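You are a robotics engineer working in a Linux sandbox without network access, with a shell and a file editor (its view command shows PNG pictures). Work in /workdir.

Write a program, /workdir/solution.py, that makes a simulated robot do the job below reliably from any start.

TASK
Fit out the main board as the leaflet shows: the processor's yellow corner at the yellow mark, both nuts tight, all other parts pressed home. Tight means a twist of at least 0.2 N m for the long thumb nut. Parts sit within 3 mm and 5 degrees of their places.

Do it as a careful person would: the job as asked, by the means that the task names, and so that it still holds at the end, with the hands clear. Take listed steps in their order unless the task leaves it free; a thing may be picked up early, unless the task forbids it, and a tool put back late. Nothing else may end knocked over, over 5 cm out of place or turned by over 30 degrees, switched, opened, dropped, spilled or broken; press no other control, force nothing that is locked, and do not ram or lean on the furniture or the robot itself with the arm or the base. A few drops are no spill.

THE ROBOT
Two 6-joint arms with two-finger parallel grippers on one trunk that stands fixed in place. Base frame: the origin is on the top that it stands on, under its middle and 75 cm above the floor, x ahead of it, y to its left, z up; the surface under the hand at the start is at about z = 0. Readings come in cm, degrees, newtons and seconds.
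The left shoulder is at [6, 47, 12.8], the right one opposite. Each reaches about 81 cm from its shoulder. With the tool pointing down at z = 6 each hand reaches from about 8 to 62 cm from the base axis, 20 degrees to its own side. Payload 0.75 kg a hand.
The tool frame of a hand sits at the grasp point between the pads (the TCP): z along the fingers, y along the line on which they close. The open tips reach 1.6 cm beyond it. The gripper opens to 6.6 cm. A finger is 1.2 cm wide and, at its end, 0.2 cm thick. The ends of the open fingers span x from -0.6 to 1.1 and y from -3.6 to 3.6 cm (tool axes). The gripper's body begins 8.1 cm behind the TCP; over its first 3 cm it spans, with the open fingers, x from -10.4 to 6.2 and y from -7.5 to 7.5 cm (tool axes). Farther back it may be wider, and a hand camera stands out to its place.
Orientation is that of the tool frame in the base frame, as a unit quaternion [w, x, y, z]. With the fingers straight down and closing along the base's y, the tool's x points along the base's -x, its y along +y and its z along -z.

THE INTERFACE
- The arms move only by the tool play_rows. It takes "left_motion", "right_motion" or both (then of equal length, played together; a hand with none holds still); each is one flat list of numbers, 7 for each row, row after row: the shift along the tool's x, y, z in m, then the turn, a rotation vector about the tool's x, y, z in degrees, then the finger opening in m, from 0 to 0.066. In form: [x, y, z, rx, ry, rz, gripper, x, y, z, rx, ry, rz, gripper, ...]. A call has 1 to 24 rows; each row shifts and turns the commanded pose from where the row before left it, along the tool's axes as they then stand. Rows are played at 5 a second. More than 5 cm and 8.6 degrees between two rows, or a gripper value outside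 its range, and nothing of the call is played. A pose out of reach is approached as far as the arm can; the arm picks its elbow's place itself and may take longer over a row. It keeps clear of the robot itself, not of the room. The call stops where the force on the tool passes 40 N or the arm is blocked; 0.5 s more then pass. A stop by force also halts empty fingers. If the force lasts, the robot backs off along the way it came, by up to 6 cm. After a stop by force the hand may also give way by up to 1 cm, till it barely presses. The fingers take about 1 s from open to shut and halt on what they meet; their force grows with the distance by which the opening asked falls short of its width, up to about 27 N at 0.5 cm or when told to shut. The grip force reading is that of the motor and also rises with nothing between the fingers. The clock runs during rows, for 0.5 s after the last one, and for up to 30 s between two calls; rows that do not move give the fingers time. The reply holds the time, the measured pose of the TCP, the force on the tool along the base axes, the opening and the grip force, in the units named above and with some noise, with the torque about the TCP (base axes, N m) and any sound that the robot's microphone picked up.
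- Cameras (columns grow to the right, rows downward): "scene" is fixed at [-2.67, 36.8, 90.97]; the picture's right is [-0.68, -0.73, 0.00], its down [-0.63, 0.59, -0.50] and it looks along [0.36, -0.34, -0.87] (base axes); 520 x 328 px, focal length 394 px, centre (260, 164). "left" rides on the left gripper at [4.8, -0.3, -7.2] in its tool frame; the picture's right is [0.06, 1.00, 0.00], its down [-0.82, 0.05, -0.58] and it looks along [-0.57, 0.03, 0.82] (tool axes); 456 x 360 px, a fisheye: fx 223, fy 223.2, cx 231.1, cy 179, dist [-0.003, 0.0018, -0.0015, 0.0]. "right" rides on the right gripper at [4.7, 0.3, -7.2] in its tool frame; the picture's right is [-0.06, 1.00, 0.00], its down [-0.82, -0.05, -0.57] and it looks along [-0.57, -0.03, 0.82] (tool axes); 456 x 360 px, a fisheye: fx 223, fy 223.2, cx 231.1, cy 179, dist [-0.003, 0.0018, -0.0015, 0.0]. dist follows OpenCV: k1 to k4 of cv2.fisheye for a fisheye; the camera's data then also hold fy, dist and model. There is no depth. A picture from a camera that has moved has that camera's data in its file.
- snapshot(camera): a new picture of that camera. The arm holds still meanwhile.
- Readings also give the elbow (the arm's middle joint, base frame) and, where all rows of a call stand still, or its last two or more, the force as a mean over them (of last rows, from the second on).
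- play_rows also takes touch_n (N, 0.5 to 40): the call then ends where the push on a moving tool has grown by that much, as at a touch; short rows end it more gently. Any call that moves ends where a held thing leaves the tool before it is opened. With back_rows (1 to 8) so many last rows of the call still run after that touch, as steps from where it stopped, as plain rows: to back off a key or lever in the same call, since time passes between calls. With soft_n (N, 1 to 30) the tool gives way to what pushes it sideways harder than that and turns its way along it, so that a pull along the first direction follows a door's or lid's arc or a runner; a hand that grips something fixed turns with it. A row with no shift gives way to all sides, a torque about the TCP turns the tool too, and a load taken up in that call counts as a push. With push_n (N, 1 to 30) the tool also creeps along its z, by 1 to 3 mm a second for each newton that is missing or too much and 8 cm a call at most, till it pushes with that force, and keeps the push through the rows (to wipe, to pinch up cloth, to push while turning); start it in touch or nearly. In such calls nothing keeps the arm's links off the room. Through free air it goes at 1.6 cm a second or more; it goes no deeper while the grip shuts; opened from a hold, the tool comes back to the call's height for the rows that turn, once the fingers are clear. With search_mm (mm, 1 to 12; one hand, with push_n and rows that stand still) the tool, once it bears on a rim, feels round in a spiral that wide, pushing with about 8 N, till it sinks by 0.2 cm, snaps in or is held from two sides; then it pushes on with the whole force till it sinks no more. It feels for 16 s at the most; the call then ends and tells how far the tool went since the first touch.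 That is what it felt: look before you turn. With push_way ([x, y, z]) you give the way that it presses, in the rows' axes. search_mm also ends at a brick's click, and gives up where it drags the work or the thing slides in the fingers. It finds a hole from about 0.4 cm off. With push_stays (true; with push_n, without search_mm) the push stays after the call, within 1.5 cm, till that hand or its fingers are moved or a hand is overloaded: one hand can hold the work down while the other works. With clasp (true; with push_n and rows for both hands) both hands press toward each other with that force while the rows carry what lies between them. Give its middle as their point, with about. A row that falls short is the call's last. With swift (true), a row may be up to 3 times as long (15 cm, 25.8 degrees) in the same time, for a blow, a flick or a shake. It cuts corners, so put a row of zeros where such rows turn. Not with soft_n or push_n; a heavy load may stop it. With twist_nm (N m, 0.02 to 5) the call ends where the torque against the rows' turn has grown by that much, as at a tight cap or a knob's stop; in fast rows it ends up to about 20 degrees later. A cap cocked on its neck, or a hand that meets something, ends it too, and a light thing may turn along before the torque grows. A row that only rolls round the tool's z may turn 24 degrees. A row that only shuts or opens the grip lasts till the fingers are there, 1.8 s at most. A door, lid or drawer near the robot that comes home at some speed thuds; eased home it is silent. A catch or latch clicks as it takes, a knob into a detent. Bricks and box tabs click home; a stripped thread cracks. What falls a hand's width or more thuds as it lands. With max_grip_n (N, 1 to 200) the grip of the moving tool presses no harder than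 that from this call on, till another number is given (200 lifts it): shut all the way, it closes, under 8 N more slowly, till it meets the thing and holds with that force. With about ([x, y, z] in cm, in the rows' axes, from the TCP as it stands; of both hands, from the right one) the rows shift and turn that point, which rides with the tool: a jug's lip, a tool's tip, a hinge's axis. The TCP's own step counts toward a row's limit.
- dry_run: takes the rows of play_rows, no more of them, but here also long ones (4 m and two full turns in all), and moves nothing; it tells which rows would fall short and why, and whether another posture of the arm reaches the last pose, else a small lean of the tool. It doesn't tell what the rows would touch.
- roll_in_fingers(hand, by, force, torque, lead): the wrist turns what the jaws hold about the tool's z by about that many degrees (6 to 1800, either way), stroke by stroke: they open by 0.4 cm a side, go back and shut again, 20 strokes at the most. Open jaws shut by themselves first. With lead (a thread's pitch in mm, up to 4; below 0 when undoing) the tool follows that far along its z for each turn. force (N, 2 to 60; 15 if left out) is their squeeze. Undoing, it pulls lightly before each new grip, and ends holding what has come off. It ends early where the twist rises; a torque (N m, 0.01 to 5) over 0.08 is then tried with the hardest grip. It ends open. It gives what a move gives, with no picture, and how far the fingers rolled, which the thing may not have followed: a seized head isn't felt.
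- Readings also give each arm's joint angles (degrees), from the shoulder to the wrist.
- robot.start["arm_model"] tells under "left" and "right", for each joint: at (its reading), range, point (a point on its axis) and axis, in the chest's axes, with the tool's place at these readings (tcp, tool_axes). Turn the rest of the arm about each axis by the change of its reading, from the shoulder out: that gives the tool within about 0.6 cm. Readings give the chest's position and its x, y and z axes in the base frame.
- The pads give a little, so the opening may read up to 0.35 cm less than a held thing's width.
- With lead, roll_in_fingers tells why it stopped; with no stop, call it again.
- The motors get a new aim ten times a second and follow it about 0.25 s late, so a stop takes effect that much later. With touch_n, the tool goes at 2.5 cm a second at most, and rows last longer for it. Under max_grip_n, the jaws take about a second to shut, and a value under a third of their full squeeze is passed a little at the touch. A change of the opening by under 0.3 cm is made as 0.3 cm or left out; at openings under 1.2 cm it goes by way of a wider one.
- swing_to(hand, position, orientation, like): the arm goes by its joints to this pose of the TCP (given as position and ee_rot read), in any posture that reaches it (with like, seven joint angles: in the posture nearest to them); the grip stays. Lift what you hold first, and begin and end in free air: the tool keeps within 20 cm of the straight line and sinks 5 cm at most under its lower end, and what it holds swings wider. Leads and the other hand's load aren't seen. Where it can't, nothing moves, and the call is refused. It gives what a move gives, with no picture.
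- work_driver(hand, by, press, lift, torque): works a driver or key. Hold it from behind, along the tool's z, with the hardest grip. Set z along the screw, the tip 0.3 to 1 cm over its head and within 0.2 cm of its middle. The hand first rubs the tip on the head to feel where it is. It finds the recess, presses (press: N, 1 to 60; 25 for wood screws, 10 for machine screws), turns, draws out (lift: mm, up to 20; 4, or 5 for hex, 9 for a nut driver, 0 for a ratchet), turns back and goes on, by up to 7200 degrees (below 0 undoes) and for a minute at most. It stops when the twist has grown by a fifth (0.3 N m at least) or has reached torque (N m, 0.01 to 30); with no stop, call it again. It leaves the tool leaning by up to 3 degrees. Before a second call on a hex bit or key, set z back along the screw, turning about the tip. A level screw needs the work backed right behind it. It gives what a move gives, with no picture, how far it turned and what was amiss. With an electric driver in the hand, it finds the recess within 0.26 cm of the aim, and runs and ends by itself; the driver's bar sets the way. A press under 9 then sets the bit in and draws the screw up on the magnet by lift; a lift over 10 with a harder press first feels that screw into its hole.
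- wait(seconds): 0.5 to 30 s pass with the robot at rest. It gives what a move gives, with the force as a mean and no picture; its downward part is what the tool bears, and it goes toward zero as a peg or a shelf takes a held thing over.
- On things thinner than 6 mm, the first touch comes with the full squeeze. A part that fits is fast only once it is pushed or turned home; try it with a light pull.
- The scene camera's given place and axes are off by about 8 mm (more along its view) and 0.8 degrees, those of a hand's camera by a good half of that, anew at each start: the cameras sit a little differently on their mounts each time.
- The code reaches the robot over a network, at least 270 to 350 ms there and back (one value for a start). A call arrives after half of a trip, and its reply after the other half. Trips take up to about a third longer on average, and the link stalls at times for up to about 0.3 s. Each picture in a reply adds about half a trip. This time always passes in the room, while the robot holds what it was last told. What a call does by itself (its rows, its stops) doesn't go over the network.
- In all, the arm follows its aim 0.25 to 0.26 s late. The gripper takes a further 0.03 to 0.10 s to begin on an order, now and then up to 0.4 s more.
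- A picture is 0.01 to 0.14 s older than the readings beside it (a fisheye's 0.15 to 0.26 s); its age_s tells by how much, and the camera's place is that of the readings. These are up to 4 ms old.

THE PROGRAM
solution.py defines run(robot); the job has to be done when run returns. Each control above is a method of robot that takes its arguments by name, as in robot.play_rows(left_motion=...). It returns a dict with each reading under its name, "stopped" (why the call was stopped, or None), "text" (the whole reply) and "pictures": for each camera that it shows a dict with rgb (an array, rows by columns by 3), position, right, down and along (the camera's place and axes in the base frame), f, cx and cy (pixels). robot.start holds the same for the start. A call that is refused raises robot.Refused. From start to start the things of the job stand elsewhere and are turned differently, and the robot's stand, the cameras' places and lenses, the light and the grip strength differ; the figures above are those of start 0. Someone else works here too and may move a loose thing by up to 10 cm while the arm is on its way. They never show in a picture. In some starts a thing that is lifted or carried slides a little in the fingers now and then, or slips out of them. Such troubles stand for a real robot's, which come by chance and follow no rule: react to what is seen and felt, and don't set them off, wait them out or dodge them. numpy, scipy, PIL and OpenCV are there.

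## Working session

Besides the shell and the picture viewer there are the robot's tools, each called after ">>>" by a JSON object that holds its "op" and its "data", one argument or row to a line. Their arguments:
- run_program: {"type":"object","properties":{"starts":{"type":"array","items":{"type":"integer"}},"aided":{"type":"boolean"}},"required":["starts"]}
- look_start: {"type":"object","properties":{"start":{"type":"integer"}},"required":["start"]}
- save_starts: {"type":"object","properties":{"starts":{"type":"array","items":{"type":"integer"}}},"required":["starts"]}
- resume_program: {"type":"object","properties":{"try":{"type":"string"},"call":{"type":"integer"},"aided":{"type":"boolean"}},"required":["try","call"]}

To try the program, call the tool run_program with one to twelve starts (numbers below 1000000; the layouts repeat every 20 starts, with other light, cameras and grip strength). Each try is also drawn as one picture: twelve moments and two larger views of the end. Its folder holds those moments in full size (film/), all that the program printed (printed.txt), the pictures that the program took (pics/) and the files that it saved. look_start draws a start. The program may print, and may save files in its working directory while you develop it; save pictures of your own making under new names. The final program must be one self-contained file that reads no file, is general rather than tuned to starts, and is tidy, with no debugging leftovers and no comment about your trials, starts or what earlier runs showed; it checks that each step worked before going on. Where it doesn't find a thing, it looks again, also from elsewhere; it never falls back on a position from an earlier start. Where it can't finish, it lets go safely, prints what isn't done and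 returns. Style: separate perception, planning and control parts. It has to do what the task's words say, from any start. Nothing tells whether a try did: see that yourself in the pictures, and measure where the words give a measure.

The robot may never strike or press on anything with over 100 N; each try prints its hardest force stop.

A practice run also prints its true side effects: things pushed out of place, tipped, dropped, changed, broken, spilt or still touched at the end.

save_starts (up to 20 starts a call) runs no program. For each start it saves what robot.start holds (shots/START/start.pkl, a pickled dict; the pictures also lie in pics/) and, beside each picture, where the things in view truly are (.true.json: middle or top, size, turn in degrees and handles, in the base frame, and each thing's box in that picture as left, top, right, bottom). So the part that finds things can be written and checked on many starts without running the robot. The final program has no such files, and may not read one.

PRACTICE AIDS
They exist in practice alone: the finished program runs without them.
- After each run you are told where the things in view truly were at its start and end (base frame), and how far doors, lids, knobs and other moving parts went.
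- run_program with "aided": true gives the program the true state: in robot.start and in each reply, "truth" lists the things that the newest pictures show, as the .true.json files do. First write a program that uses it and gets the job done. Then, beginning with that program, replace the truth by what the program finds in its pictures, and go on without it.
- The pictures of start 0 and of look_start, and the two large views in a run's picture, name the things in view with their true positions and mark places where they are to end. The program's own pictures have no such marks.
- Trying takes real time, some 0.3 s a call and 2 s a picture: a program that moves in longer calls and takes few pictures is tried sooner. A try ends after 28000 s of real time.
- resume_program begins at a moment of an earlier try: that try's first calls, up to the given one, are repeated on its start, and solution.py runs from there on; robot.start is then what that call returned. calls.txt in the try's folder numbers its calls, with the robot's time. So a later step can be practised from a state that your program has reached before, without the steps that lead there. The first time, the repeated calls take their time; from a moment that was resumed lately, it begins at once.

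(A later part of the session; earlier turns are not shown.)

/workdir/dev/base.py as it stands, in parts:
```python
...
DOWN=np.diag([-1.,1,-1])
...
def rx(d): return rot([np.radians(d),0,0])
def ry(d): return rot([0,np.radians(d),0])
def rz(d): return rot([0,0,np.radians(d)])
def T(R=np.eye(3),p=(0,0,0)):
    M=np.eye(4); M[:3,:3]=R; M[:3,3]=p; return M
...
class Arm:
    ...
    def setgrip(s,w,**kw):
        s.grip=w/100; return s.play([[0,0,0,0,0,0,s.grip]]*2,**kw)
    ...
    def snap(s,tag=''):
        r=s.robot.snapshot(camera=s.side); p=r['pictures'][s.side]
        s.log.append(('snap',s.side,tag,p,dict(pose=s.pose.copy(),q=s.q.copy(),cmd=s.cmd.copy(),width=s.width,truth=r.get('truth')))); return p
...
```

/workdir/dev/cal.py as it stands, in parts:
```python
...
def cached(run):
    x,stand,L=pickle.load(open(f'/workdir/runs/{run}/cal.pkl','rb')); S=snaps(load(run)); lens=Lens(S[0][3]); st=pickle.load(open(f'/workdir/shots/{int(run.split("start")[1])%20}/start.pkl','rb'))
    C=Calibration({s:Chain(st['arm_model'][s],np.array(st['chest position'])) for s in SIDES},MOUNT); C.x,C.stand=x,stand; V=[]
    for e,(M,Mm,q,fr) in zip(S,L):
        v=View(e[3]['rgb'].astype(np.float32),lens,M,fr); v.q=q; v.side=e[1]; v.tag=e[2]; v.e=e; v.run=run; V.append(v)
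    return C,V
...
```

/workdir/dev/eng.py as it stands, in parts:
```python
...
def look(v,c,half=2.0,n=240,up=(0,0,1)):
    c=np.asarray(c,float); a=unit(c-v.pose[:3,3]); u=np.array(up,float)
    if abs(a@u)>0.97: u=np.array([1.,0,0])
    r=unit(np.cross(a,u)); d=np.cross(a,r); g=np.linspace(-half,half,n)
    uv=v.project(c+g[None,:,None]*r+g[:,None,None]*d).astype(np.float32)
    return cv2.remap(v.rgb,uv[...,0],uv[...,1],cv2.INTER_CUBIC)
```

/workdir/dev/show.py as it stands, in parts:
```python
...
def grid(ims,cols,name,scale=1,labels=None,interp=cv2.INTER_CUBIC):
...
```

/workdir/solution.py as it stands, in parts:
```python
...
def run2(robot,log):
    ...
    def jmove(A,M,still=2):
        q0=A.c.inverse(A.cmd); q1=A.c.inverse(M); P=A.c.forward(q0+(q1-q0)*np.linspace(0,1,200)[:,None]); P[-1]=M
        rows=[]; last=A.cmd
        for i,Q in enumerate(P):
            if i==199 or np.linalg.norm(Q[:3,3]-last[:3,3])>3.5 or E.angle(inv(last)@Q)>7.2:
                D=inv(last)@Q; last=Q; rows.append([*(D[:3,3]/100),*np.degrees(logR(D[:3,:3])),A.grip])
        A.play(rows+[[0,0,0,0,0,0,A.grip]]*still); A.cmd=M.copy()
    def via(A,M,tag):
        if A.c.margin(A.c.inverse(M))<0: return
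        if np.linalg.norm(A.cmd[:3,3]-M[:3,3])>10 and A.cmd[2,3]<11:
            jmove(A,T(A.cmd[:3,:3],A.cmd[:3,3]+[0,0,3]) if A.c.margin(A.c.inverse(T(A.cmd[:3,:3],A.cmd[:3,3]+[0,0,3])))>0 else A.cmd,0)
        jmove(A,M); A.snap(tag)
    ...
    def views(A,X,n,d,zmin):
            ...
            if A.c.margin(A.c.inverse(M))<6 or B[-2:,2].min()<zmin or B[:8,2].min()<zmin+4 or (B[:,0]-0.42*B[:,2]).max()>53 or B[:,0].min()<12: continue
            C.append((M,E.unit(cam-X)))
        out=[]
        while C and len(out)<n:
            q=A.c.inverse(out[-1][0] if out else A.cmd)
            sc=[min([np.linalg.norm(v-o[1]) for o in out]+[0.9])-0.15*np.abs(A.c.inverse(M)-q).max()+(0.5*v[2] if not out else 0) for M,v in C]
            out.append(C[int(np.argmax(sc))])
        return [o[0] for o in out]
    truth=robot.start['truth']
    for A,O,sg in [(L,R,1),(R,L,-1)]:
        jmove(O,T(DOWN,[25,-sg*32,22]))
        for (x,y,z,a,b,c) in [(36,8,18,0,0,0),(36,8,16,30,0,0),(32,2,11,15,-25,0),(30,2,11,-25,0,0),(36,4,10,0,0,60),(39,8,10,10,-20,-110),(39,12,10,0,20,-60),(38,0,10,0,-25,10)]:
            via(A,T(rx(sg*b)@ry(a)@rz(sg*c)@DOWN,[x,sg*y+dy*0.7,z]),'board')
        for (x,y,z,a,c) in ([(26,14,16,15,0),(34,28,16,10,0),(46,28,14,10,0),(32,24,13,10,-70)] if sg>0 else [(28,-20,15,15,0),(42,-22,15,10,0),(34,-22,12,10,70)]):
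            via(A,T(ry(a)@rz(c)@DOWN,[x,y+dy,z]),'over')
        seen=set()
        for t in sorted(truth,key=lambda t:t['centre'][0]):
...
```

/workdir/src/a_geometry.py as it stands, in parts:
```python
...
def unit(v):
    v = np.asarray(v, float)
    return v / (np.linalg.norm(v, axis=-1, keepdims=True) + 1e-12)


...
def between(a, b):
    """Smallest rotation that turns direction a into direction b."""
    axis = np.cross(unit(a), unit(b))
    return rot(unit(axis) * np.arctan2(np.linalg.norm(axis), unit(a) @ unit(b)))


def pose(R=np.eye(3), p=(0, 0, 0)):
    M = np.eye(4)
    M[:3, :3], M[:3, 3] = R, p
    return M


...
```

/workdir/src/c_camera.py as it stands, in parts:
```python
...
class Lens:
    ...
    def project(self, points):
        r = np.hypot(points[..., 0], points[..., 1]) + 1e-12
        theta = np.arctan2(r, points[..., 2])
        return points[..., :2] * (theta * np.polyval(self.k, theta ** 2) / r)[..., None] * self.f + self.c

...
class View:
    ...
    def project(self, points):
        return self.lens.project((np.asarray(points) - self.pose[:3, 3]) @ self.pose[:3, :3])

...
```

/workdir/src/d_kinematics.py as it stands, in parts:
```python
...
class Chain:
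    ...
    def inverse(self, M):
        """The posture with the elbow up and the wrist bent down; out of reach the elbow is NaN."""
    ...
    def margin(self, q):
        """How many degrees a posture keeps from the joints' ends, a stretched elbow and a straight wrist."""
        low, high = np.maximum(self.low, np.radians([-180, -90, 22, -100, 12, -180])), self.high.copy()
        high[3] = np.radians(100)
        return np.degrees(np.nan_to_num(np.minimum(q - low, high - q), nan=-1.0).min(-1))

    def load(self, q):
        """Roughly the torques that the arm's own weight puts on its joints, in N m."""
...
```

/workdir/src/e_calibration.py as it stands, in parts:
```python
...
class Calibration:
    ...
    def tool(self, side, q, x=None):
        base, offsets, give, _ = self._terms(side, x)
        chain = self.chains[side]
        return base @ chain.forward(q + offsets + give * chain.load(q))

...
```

View /workdir/v/b.png

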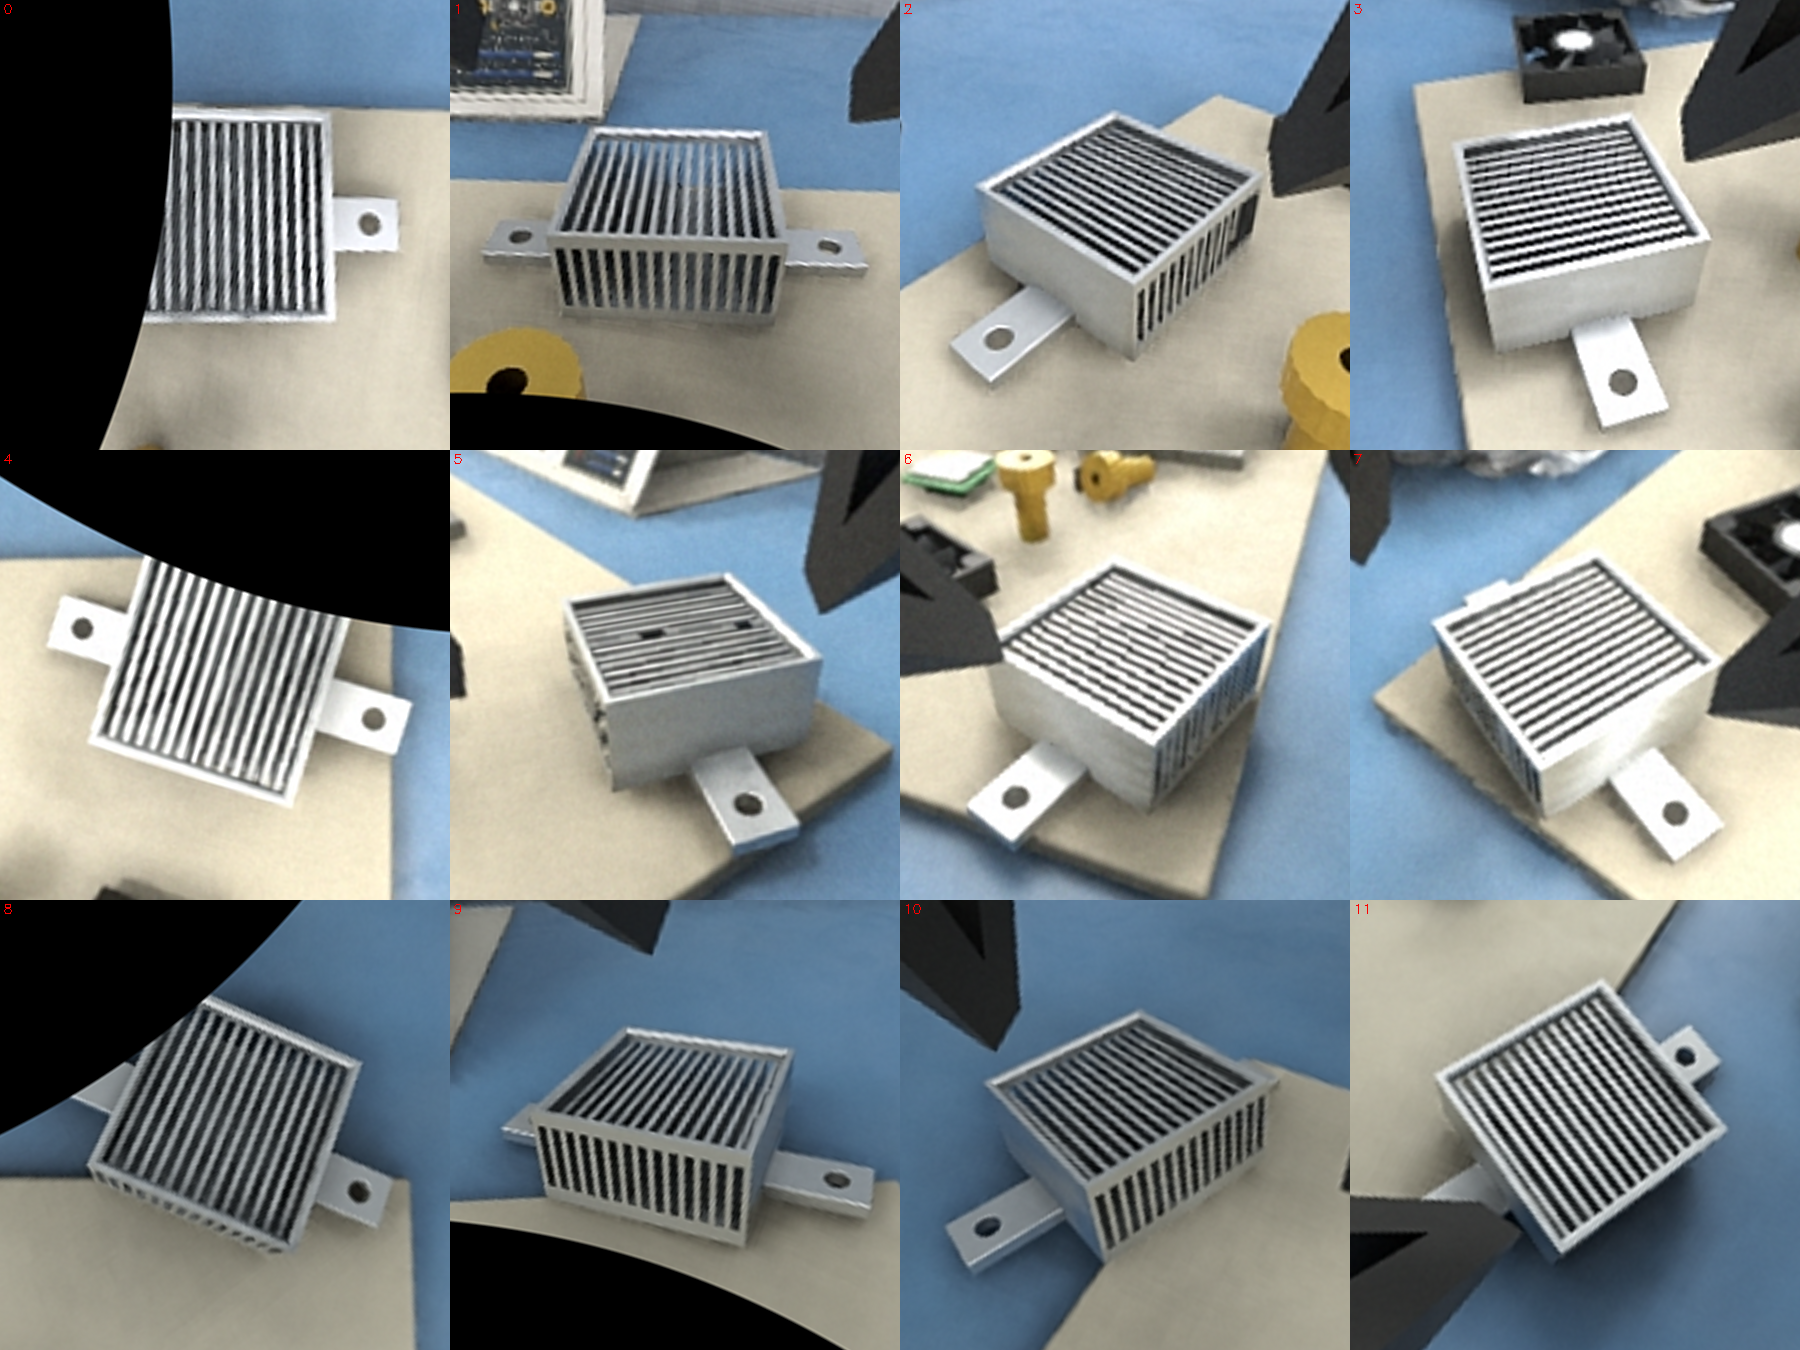

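View /workdir/v/a.png

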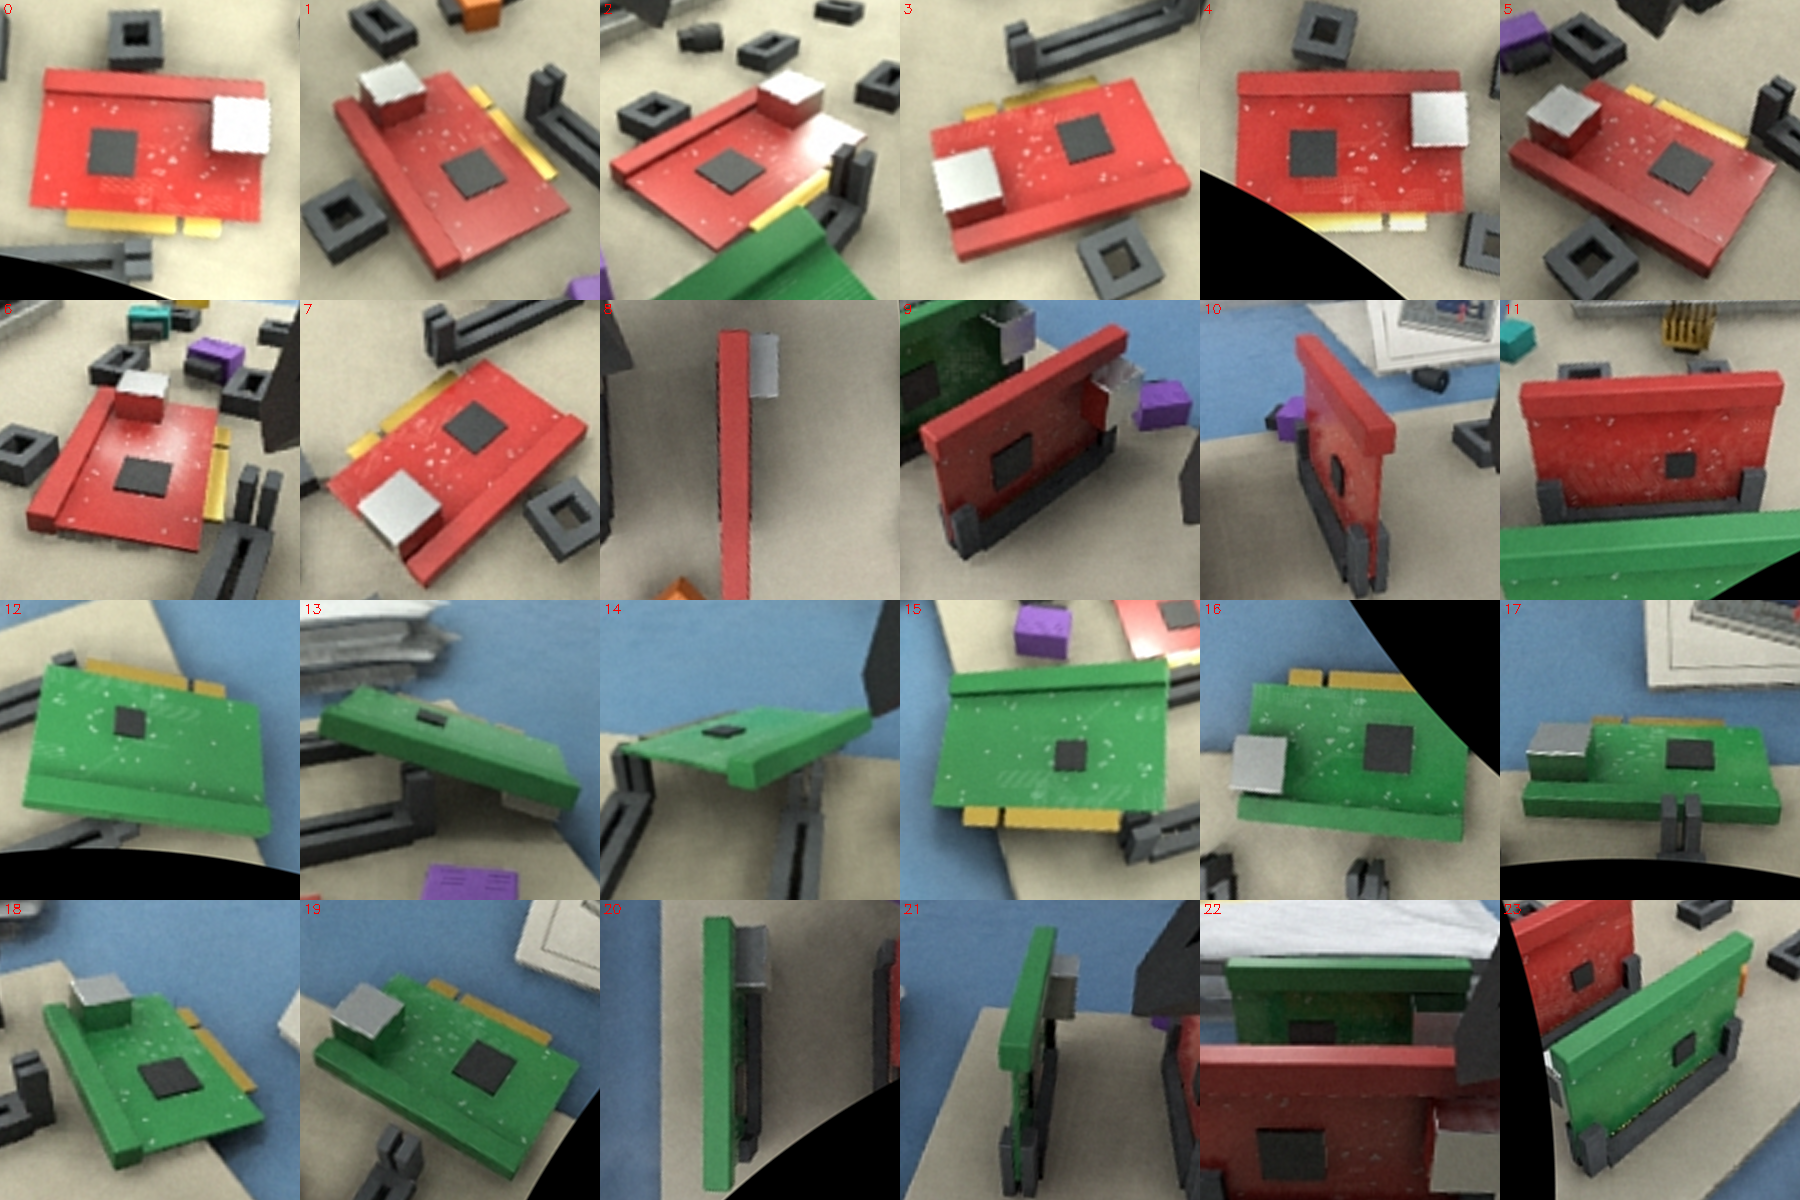

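```bash
cd /workdir; cp solution.py dev/survey5.py; python - <<'E'
s=open('/workdir/solution.py').read()
a=s.index("    truth=robot.start['truth']")
s=s[:a]+'''    def aim(A,X,want,d):
        best=None
        for _ in range(3000):
            z=E.unit(want+rng.normal(0,0.12,3)); Rm=E.between([0,0,1],z)@rz(rng.uniform(-180,180)); dirn=E.unit([-0.2,0,1])
            cam=X-Rm@dirn*d; M=T(Rm,cam-Rm@np.array([4.8,0,-7.2])); B=body@Rm.T+M[:3,3]
            if A.c.margin(A.c.inverse(M))<6 or B[:,2].min()<8 or (B[:,0]-0.42*B[:,2]).max()>53 or B[:,0].min()<12: continue
            sc=E.unit(X-cam)@E.unit(want)-0.03*np.abs(A.c.inverse(M)-A.c.inverse(A.cmd)).max()
            if best is None or sc>best[0]: best=sc,M
        return best[1]
    for A,O,sg in [(L,R,1),(R,L,-1)]:
        jmove(O,T(DOWN,[25,-sg*32,22]))
        for (x,y,z,a,b,c) in [(36,8,18,0,0,0),(36,8,16,30,0,0),(32,2,11,15,-25,0),(30,2,11,-25,0,0),(36,4,10,0,0,60),(39,8,10,10,-20,-110),(39,12,10,0,20,-60),(38,0,10,0,-25,10)]:
            via(A,T(rx(sg*b)@ry(a)@rz(sg*c)@DOWN,[x,sg*y+dy*0.7,z]),'board')
        for X in ([[39.75,-1.5,3.7],[44.5,10,3.7],[33,11,3.7],[31.5,-1.5,3.7]] if sg>0 else [[39.75,-1.5,3.7],[46.3,-2,3.7],[33.6,-16.5,1.5],[26,-22,2.5]]):
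            for M in views(A,np.array(X)+[0,dy,0],4,12.5,6.3): via(A,M,'close')
        jmove(A,T(DOWN,[30,sg*25,22]))
    P=np.array([32,16.,17])
    jmove(R,aim(R,P+[0,0,6],np.array([0,1,-0.1]),23))
    for c in range(-180,180,30):
        M=T(rz(c)@DOWN,P)
        if L.c.margin(L.c.inverse(M))<2: continue
        jmove(L,M); R.snap('other'); log.append(('otherpose',L.pose.copy(),L.width))
    jmove(R,aim(R,P+[0,0,1.5],np.array([0,1,-0.1]),17))
    for w in (6.6,2.0,0):
      L.setgrip(w)
      for c in (120,90,45,0,-45,-90):
        M=T(rz(c)@DOWN,P)
        if L.c.margin(L.c.inverse(M))<2: continue
        jmove(L,M); R.snap('other'); log.append(('otherpose',L.pose.copy(),L.width))
    jmove(R,aim(R,P+[0,0,4],np.array([0,1,-0.1]),24)); L.setgrip(4)
    for b,c in [(-45,0),(-80,0),(-80,90),(-45,90),(-45,-90)]:
        M=T(rx(b)@rz(c)@DOWN,P+[0,0,4])
        if L.c.margin(L.c.inverse(M))<2: continue
        jmove(L,M); R.snap('other'); log.append(('otherpose',L.pose.copy(),L.width))
'''
open('/workdir/solution.py','w').write(s)
E
```

```text
(no output)
```

>>> {"op": "run_program", "data": {
  "starts": [0],
  "aided": true
}}

```text
start 0: the program ran to its end; ended at 349 s after 189 calls; force stops 0; side effects: none; picture: runs/006_start0/film.png
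truly, at the start (base frame, cm): processor middle [33.6, -16.5, 1.9], turned -90.0 degrees; heat sink middle [47.8, -22.0, 2.3], turned -90.0 degrees; processor fan middle [44.4, -33.2, 1.6], turned 83.0 degrees; long thumb nut middle [42.2, -12.9, 1.8], turned 117.0 degrees; blue memory module middle [28.0, -22.0, 2.6], turned -90.0 degrees; long thumb nut middle [40.0, -19.7, 2.7], turned -90.0 degrees; blue memory module middle [23.4, -22.0, 2.6], turned -90.0 degrees; green network card middle [49.5, 32.8, 2.4], turned -168.0 degrees; red sound card middle [40.7, 27.3, 1.5], turned 84.0 degrees; chipset cooler middle [54.4, 10.9, 1.1], turned 148.0 degrees; black beeper middle [34.7, 19.7, 1.5], turned 50.0 degrees; orange firmware module middle [34.6, 32.6, 1.5], turned -106.0 degrees; purple security module middle [47.8, 26.5, 1.5], turned -114.0 degrees; teal flash module middle [53.7, 20.1, 0.8], turned 39.0 degrees; yellow loopback plug middle [15.2, 14.1, 0.6], turned -133.0 degrees; yellow loopback plug middle [22.1, 5.0, 1.4], turned 77.0 degrees
truly, at the end (base frame, cm): processor middle [33.6, -16.5, 1.9], turned -90.0 degrees; heat sink middle [47.8, -22.0, 2.3], turned -90.0 degrees; processor fan middle [44.4, -33.2, 1.6], turned 83.0 degrees; long thumb nut middle [42.2, -12.9, 1.8], turned 117.0 degrees; blue memory module middle [28.0, -22.0, 2.6], turned -90.0 degrees; long thumb nut middle [40.0, -19.7, 2.7], turned -90.0 degrees; blue memory module middle [23.4, -22.0, 2.6], turned -90.0 degrees; green network card middle [49.5, 32.8, 2.4], turned -168.0 degrees; red sound card middle [40.7, 27.3, 1.5], turned 84.0 degrees; chipset cooler middle [54.4, 10.9, 1.1], turned 148.0 degrees; black beeper middle [34.7, 19.7, 1.5], turned 50.0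 degrees; orange firmware module middle [34.6, 32.6, 1.5], turned -106.0 degrees; purple security module middle [47.8, 26.5, 1.5], turned -114.0 degrees; teal flash module middle [53.7, 20.1, 0.8], turned 39.0 degrees; yellow loopback plug middle [15.2, 14.1, 0.6], turned -133.0 degrees; yellow loopback plug middle [22.1, 5.0, 1.4], turned 77.0 degrees
```

```bash
cd /workdir/dev; python cal.py 006_start0 | tail -5; cat > t2.py <<'E'
from cal import *
C,V=cached('006_start0')
O=[v for v in V if v.tag=='other']; print(len(O))
grid([v.rgb[:260,78:378] for v in O],6,'a')
E
python t2.py
```

```text
r close 982 0.62 [-0.08  0.04  0.02] [-0.17  0.08  0.06] 0.02 
006_start0 base [-36.83  -3.16   0.1 ] [ 0.11 -0.1   0.19] 47 83
  off [-1.19  0.22  0.35  3.09  0.83  2.67] give [ 0.   -0.01  0.02 -0.39 -0.46 -0.  ] cam [ 0.68  0.07 -0.23] [-0.39  0.36  0.15]
  off [ 0.56  0.5  -0.08 -1.3   1.45 -0.66] give [ 0.   -0.01 -0.07 -0.34 -0.16  0.  ] cam [-0.27 -0.15  0.23] [-0.4  -0.52 -0.02]
  rms [0.03 0.03 0.04] [0.08 0.08 0.08]
35
```

View /workdir/v/a.png

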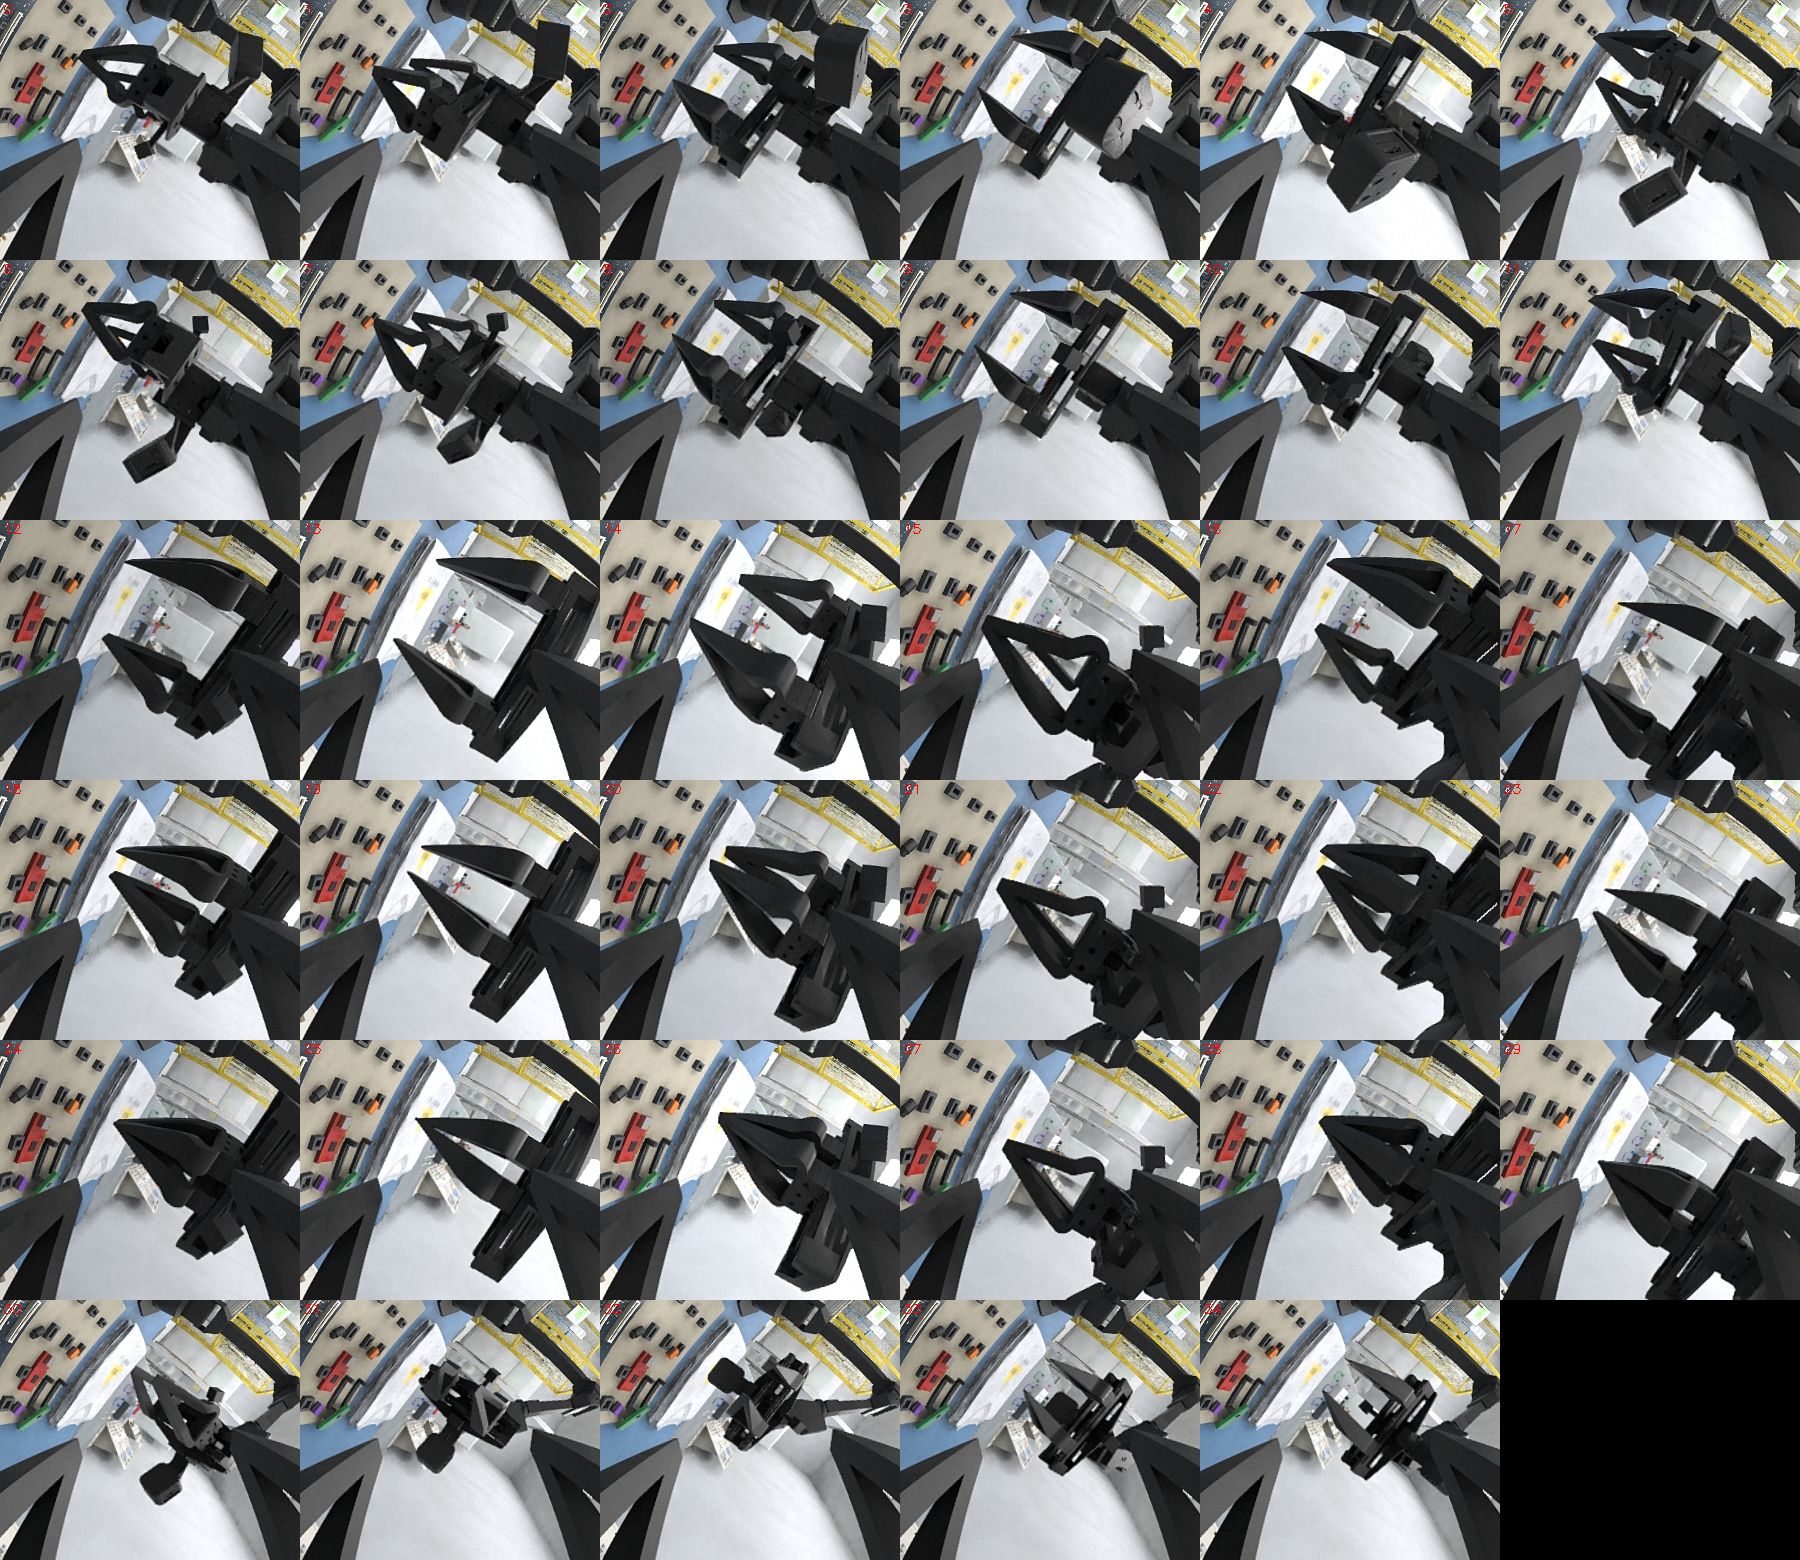

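```bash
cd /workdir/dev; cat > t2.py <<'E'
from cal import *
C,V=cached('006_start0'); log=load('006_start0')
O=[v for v in V if v.tag=='other']; OP=[e for e in log if e[0]=='otherpose']
for v,e in zip(O,OP):
    v.w=e[2]; v.pose=inv(C.tool('left',C.chains['left'].inverse(e[1])))@v.pose
pickle.dump([(v.rgb.astype(np.uint8),v.pose,v.w) for v in O],open('other.pkl','wb'))
def plane(v,axis,off,a0=-13,a1=9,z0=-21,z1=3,cell=0.03):
    a=np.arange(a0,a1,cell); z=np.arange(z0,z1,cell); A,Zz=np.meshgrid(a,z); P=np.zeros(A.shape+(3,)); P[...,axis]=A; P[...,2]=Zz; P[...,1-axis]=off
    uv=v.project(P).astype(np.float32); im=cv2.remap(v.rgb,uv[...,0],uv[...,1],cv2.INTER_CUBIC); im=(np.clip(im,0,255)/255)**0.55*255; im=im.astype(np.uint8)
    for x in range(int(a0),int(a1)+1):
        cv2.putText(im,str(x),(int((x-a0)/cell)-5,im.shape[0]-3),0,0.35,(255,0,0),1)
        for zz in range(int(z0),int(z1)+1):
            r,c=int(round((zz-z0)/cell)),int(round((x-a0)/cell)); im[max(r-1,0):r+1,max(c-1,0):c+1]=(255,0,0)
    for zz in range(int(z0),int(z1)+1): cv2.putText(im,str(zz),(0,int((zz-z0)/cell)+4),0,0.35,(255,0,0),1)
    return im
for i,v in enumerate(O): print(i,v.pose[:3,3].round(1),v.w,end='; ')
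grid([plane(O[0],0,0,cell=0.036),plane(O[6],0,0,cell=0.036),plane(O[9],1,0,-11,11,cell=0.036),plane(O[27],0,0,-6,7,-11,3,0.0215),plane(O[25],1,0,-6.5,6.5,-11,3,0.0215),plane(O[13],1,0,-8,8,-11,3,0.026)],3,'a')
E
python t2.py
```

```text
0 [  2.7  22.2 -11.2] 6.59; 1 [ -8.7  20.5 -11.4] 6.59; 2 [-17.7  13.4 -11.4] 6.59; 3 [-22.    2.9 -11.3] 6.59; 4 [-20.5  -8.4 -11.3] 6.59; 5 [-13.5 -17.6 -11.3] 6.59; 6 [ -2.9 -22.  -11.3] 6.59; 7 [  8.5 -20.4 -11.3] 6.59; 8 [ 17.5 -13.4 -11.3] 6.59; 9 [ 21.9  -2.8 -11.3] 6.59; 10 [ 20.4   8.4 -11.2] 6.59; 11 [ 13.3  17.6 -11.3] 6.59; 12 [14.6  7.9 -4.7] 6.59; 13 [16.6 -0.3 -4.7] 6.59; 14 [ 11.6 -11.9  -4.7] 6.59; 15 [  2.5 -16.4  -4.7] 6.59; 16 [-12.2 -11.5  -4.6] 6.59; 17 [-16.7  -4.2  -4.6] 6.59; 18 [14.6  7.9 -4.7] 1.98; 19 [16.6 -0.3 -4.7] 1.98; 20 [ 11.5 -11.9  -4.7] 1.98; 21 [  2.5 -16.5  -4.7] 1.98; 22 [-12.1 -11.5  -4.6] 1.98; 23 [-16.7  -4.3  -4.6] 1.98; 24 [14.6  7.8 -4.8] 0.0; 25 [16.6 -0.4 -4.8] 0.0; 26 [ 11.5 -12.   -4.7] 0.0; 27 [  2.4 -16.4  -4.7] 0.0; 28 [-12.1 -11.5  -4.7] 0.0; 29 [-16.7  -4.2  -4.6] 0.0; 30 [ -3.3 -19.2  13. ] 4.01; 31 [-3.8 -6.7 21.5] 4.01; 32 [ 6.9 -3.9 21.6] 4.01; 33 [19.8 -3.1 12.9] 4.01; 34 [-19.6   3.   13.2] 4.01; 
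```

View /workdir/v/a.png

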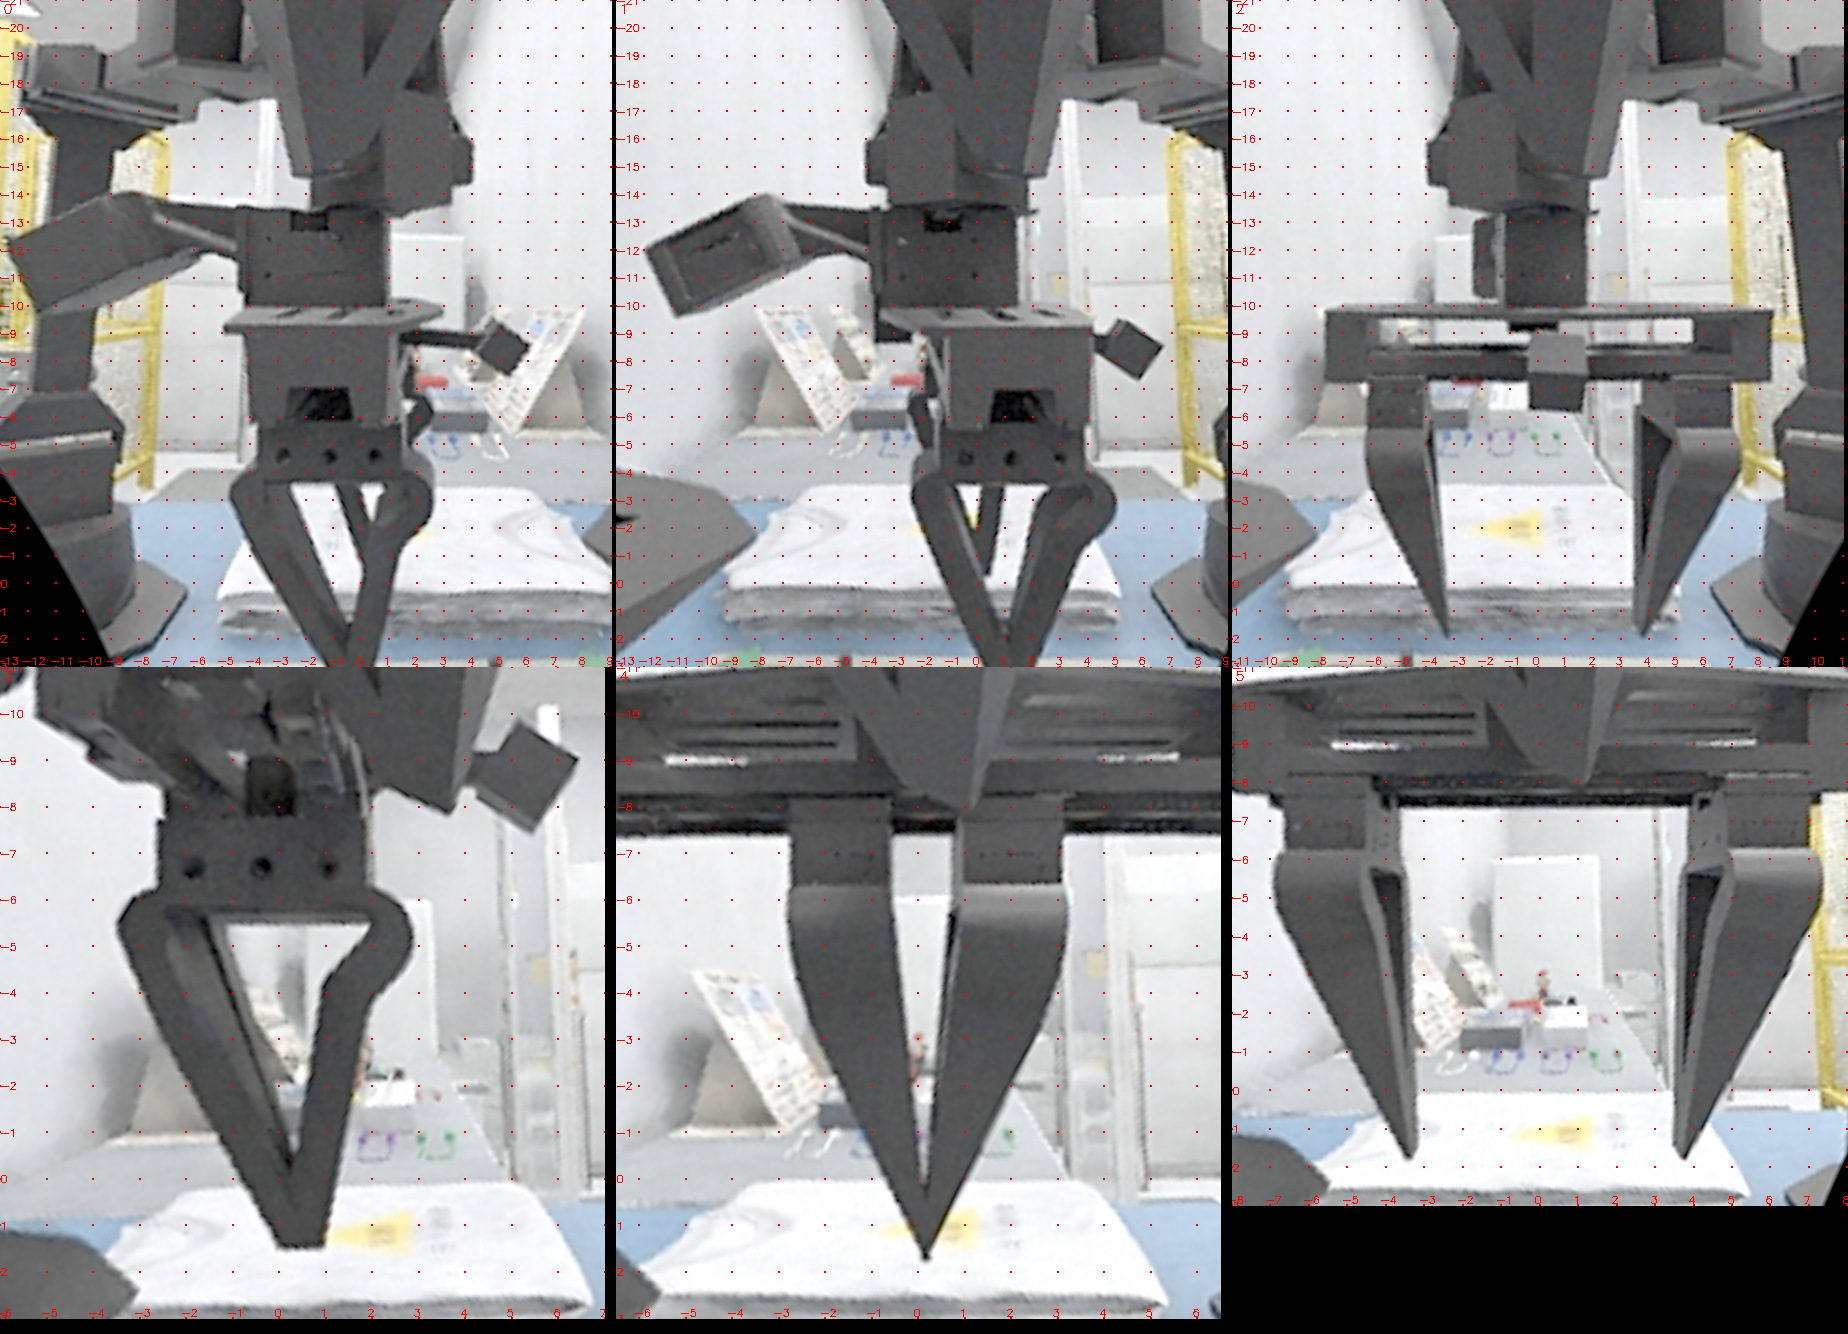

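```bash
cd /workdir/dev; cat > t3.py <<'E'
from cal import *
C,V=cached('006_start0')
O=[v for v in V if v.tag=='close']; print(len(O))
P=np.array([[39.75,-1.5,3.7],[44.5,10,3.7],[33,11,3.7],[31.5,-1.5,3.7],[39.75,-1.5,3.7],[46.3,-2,3.7],[33.6,-16.5,1.5],[26,-22,2.5]])-[37.5,3,0]
H=[4,5,4.5,7,4,5,3,7]
sel=[0,1,2,3,16,17,18,19,12,13,28,29]
grid([look(O[i],P[i//4],H[i//4],450) for i in sel],4,'a')
sel=[4,5,6,8,9,10,20,21,22,25,26,27]
grid([look(O[i],P[i//4],H[i//4],450) for i in sel],4,'b')
E
python t3.py
```

```text
32
```

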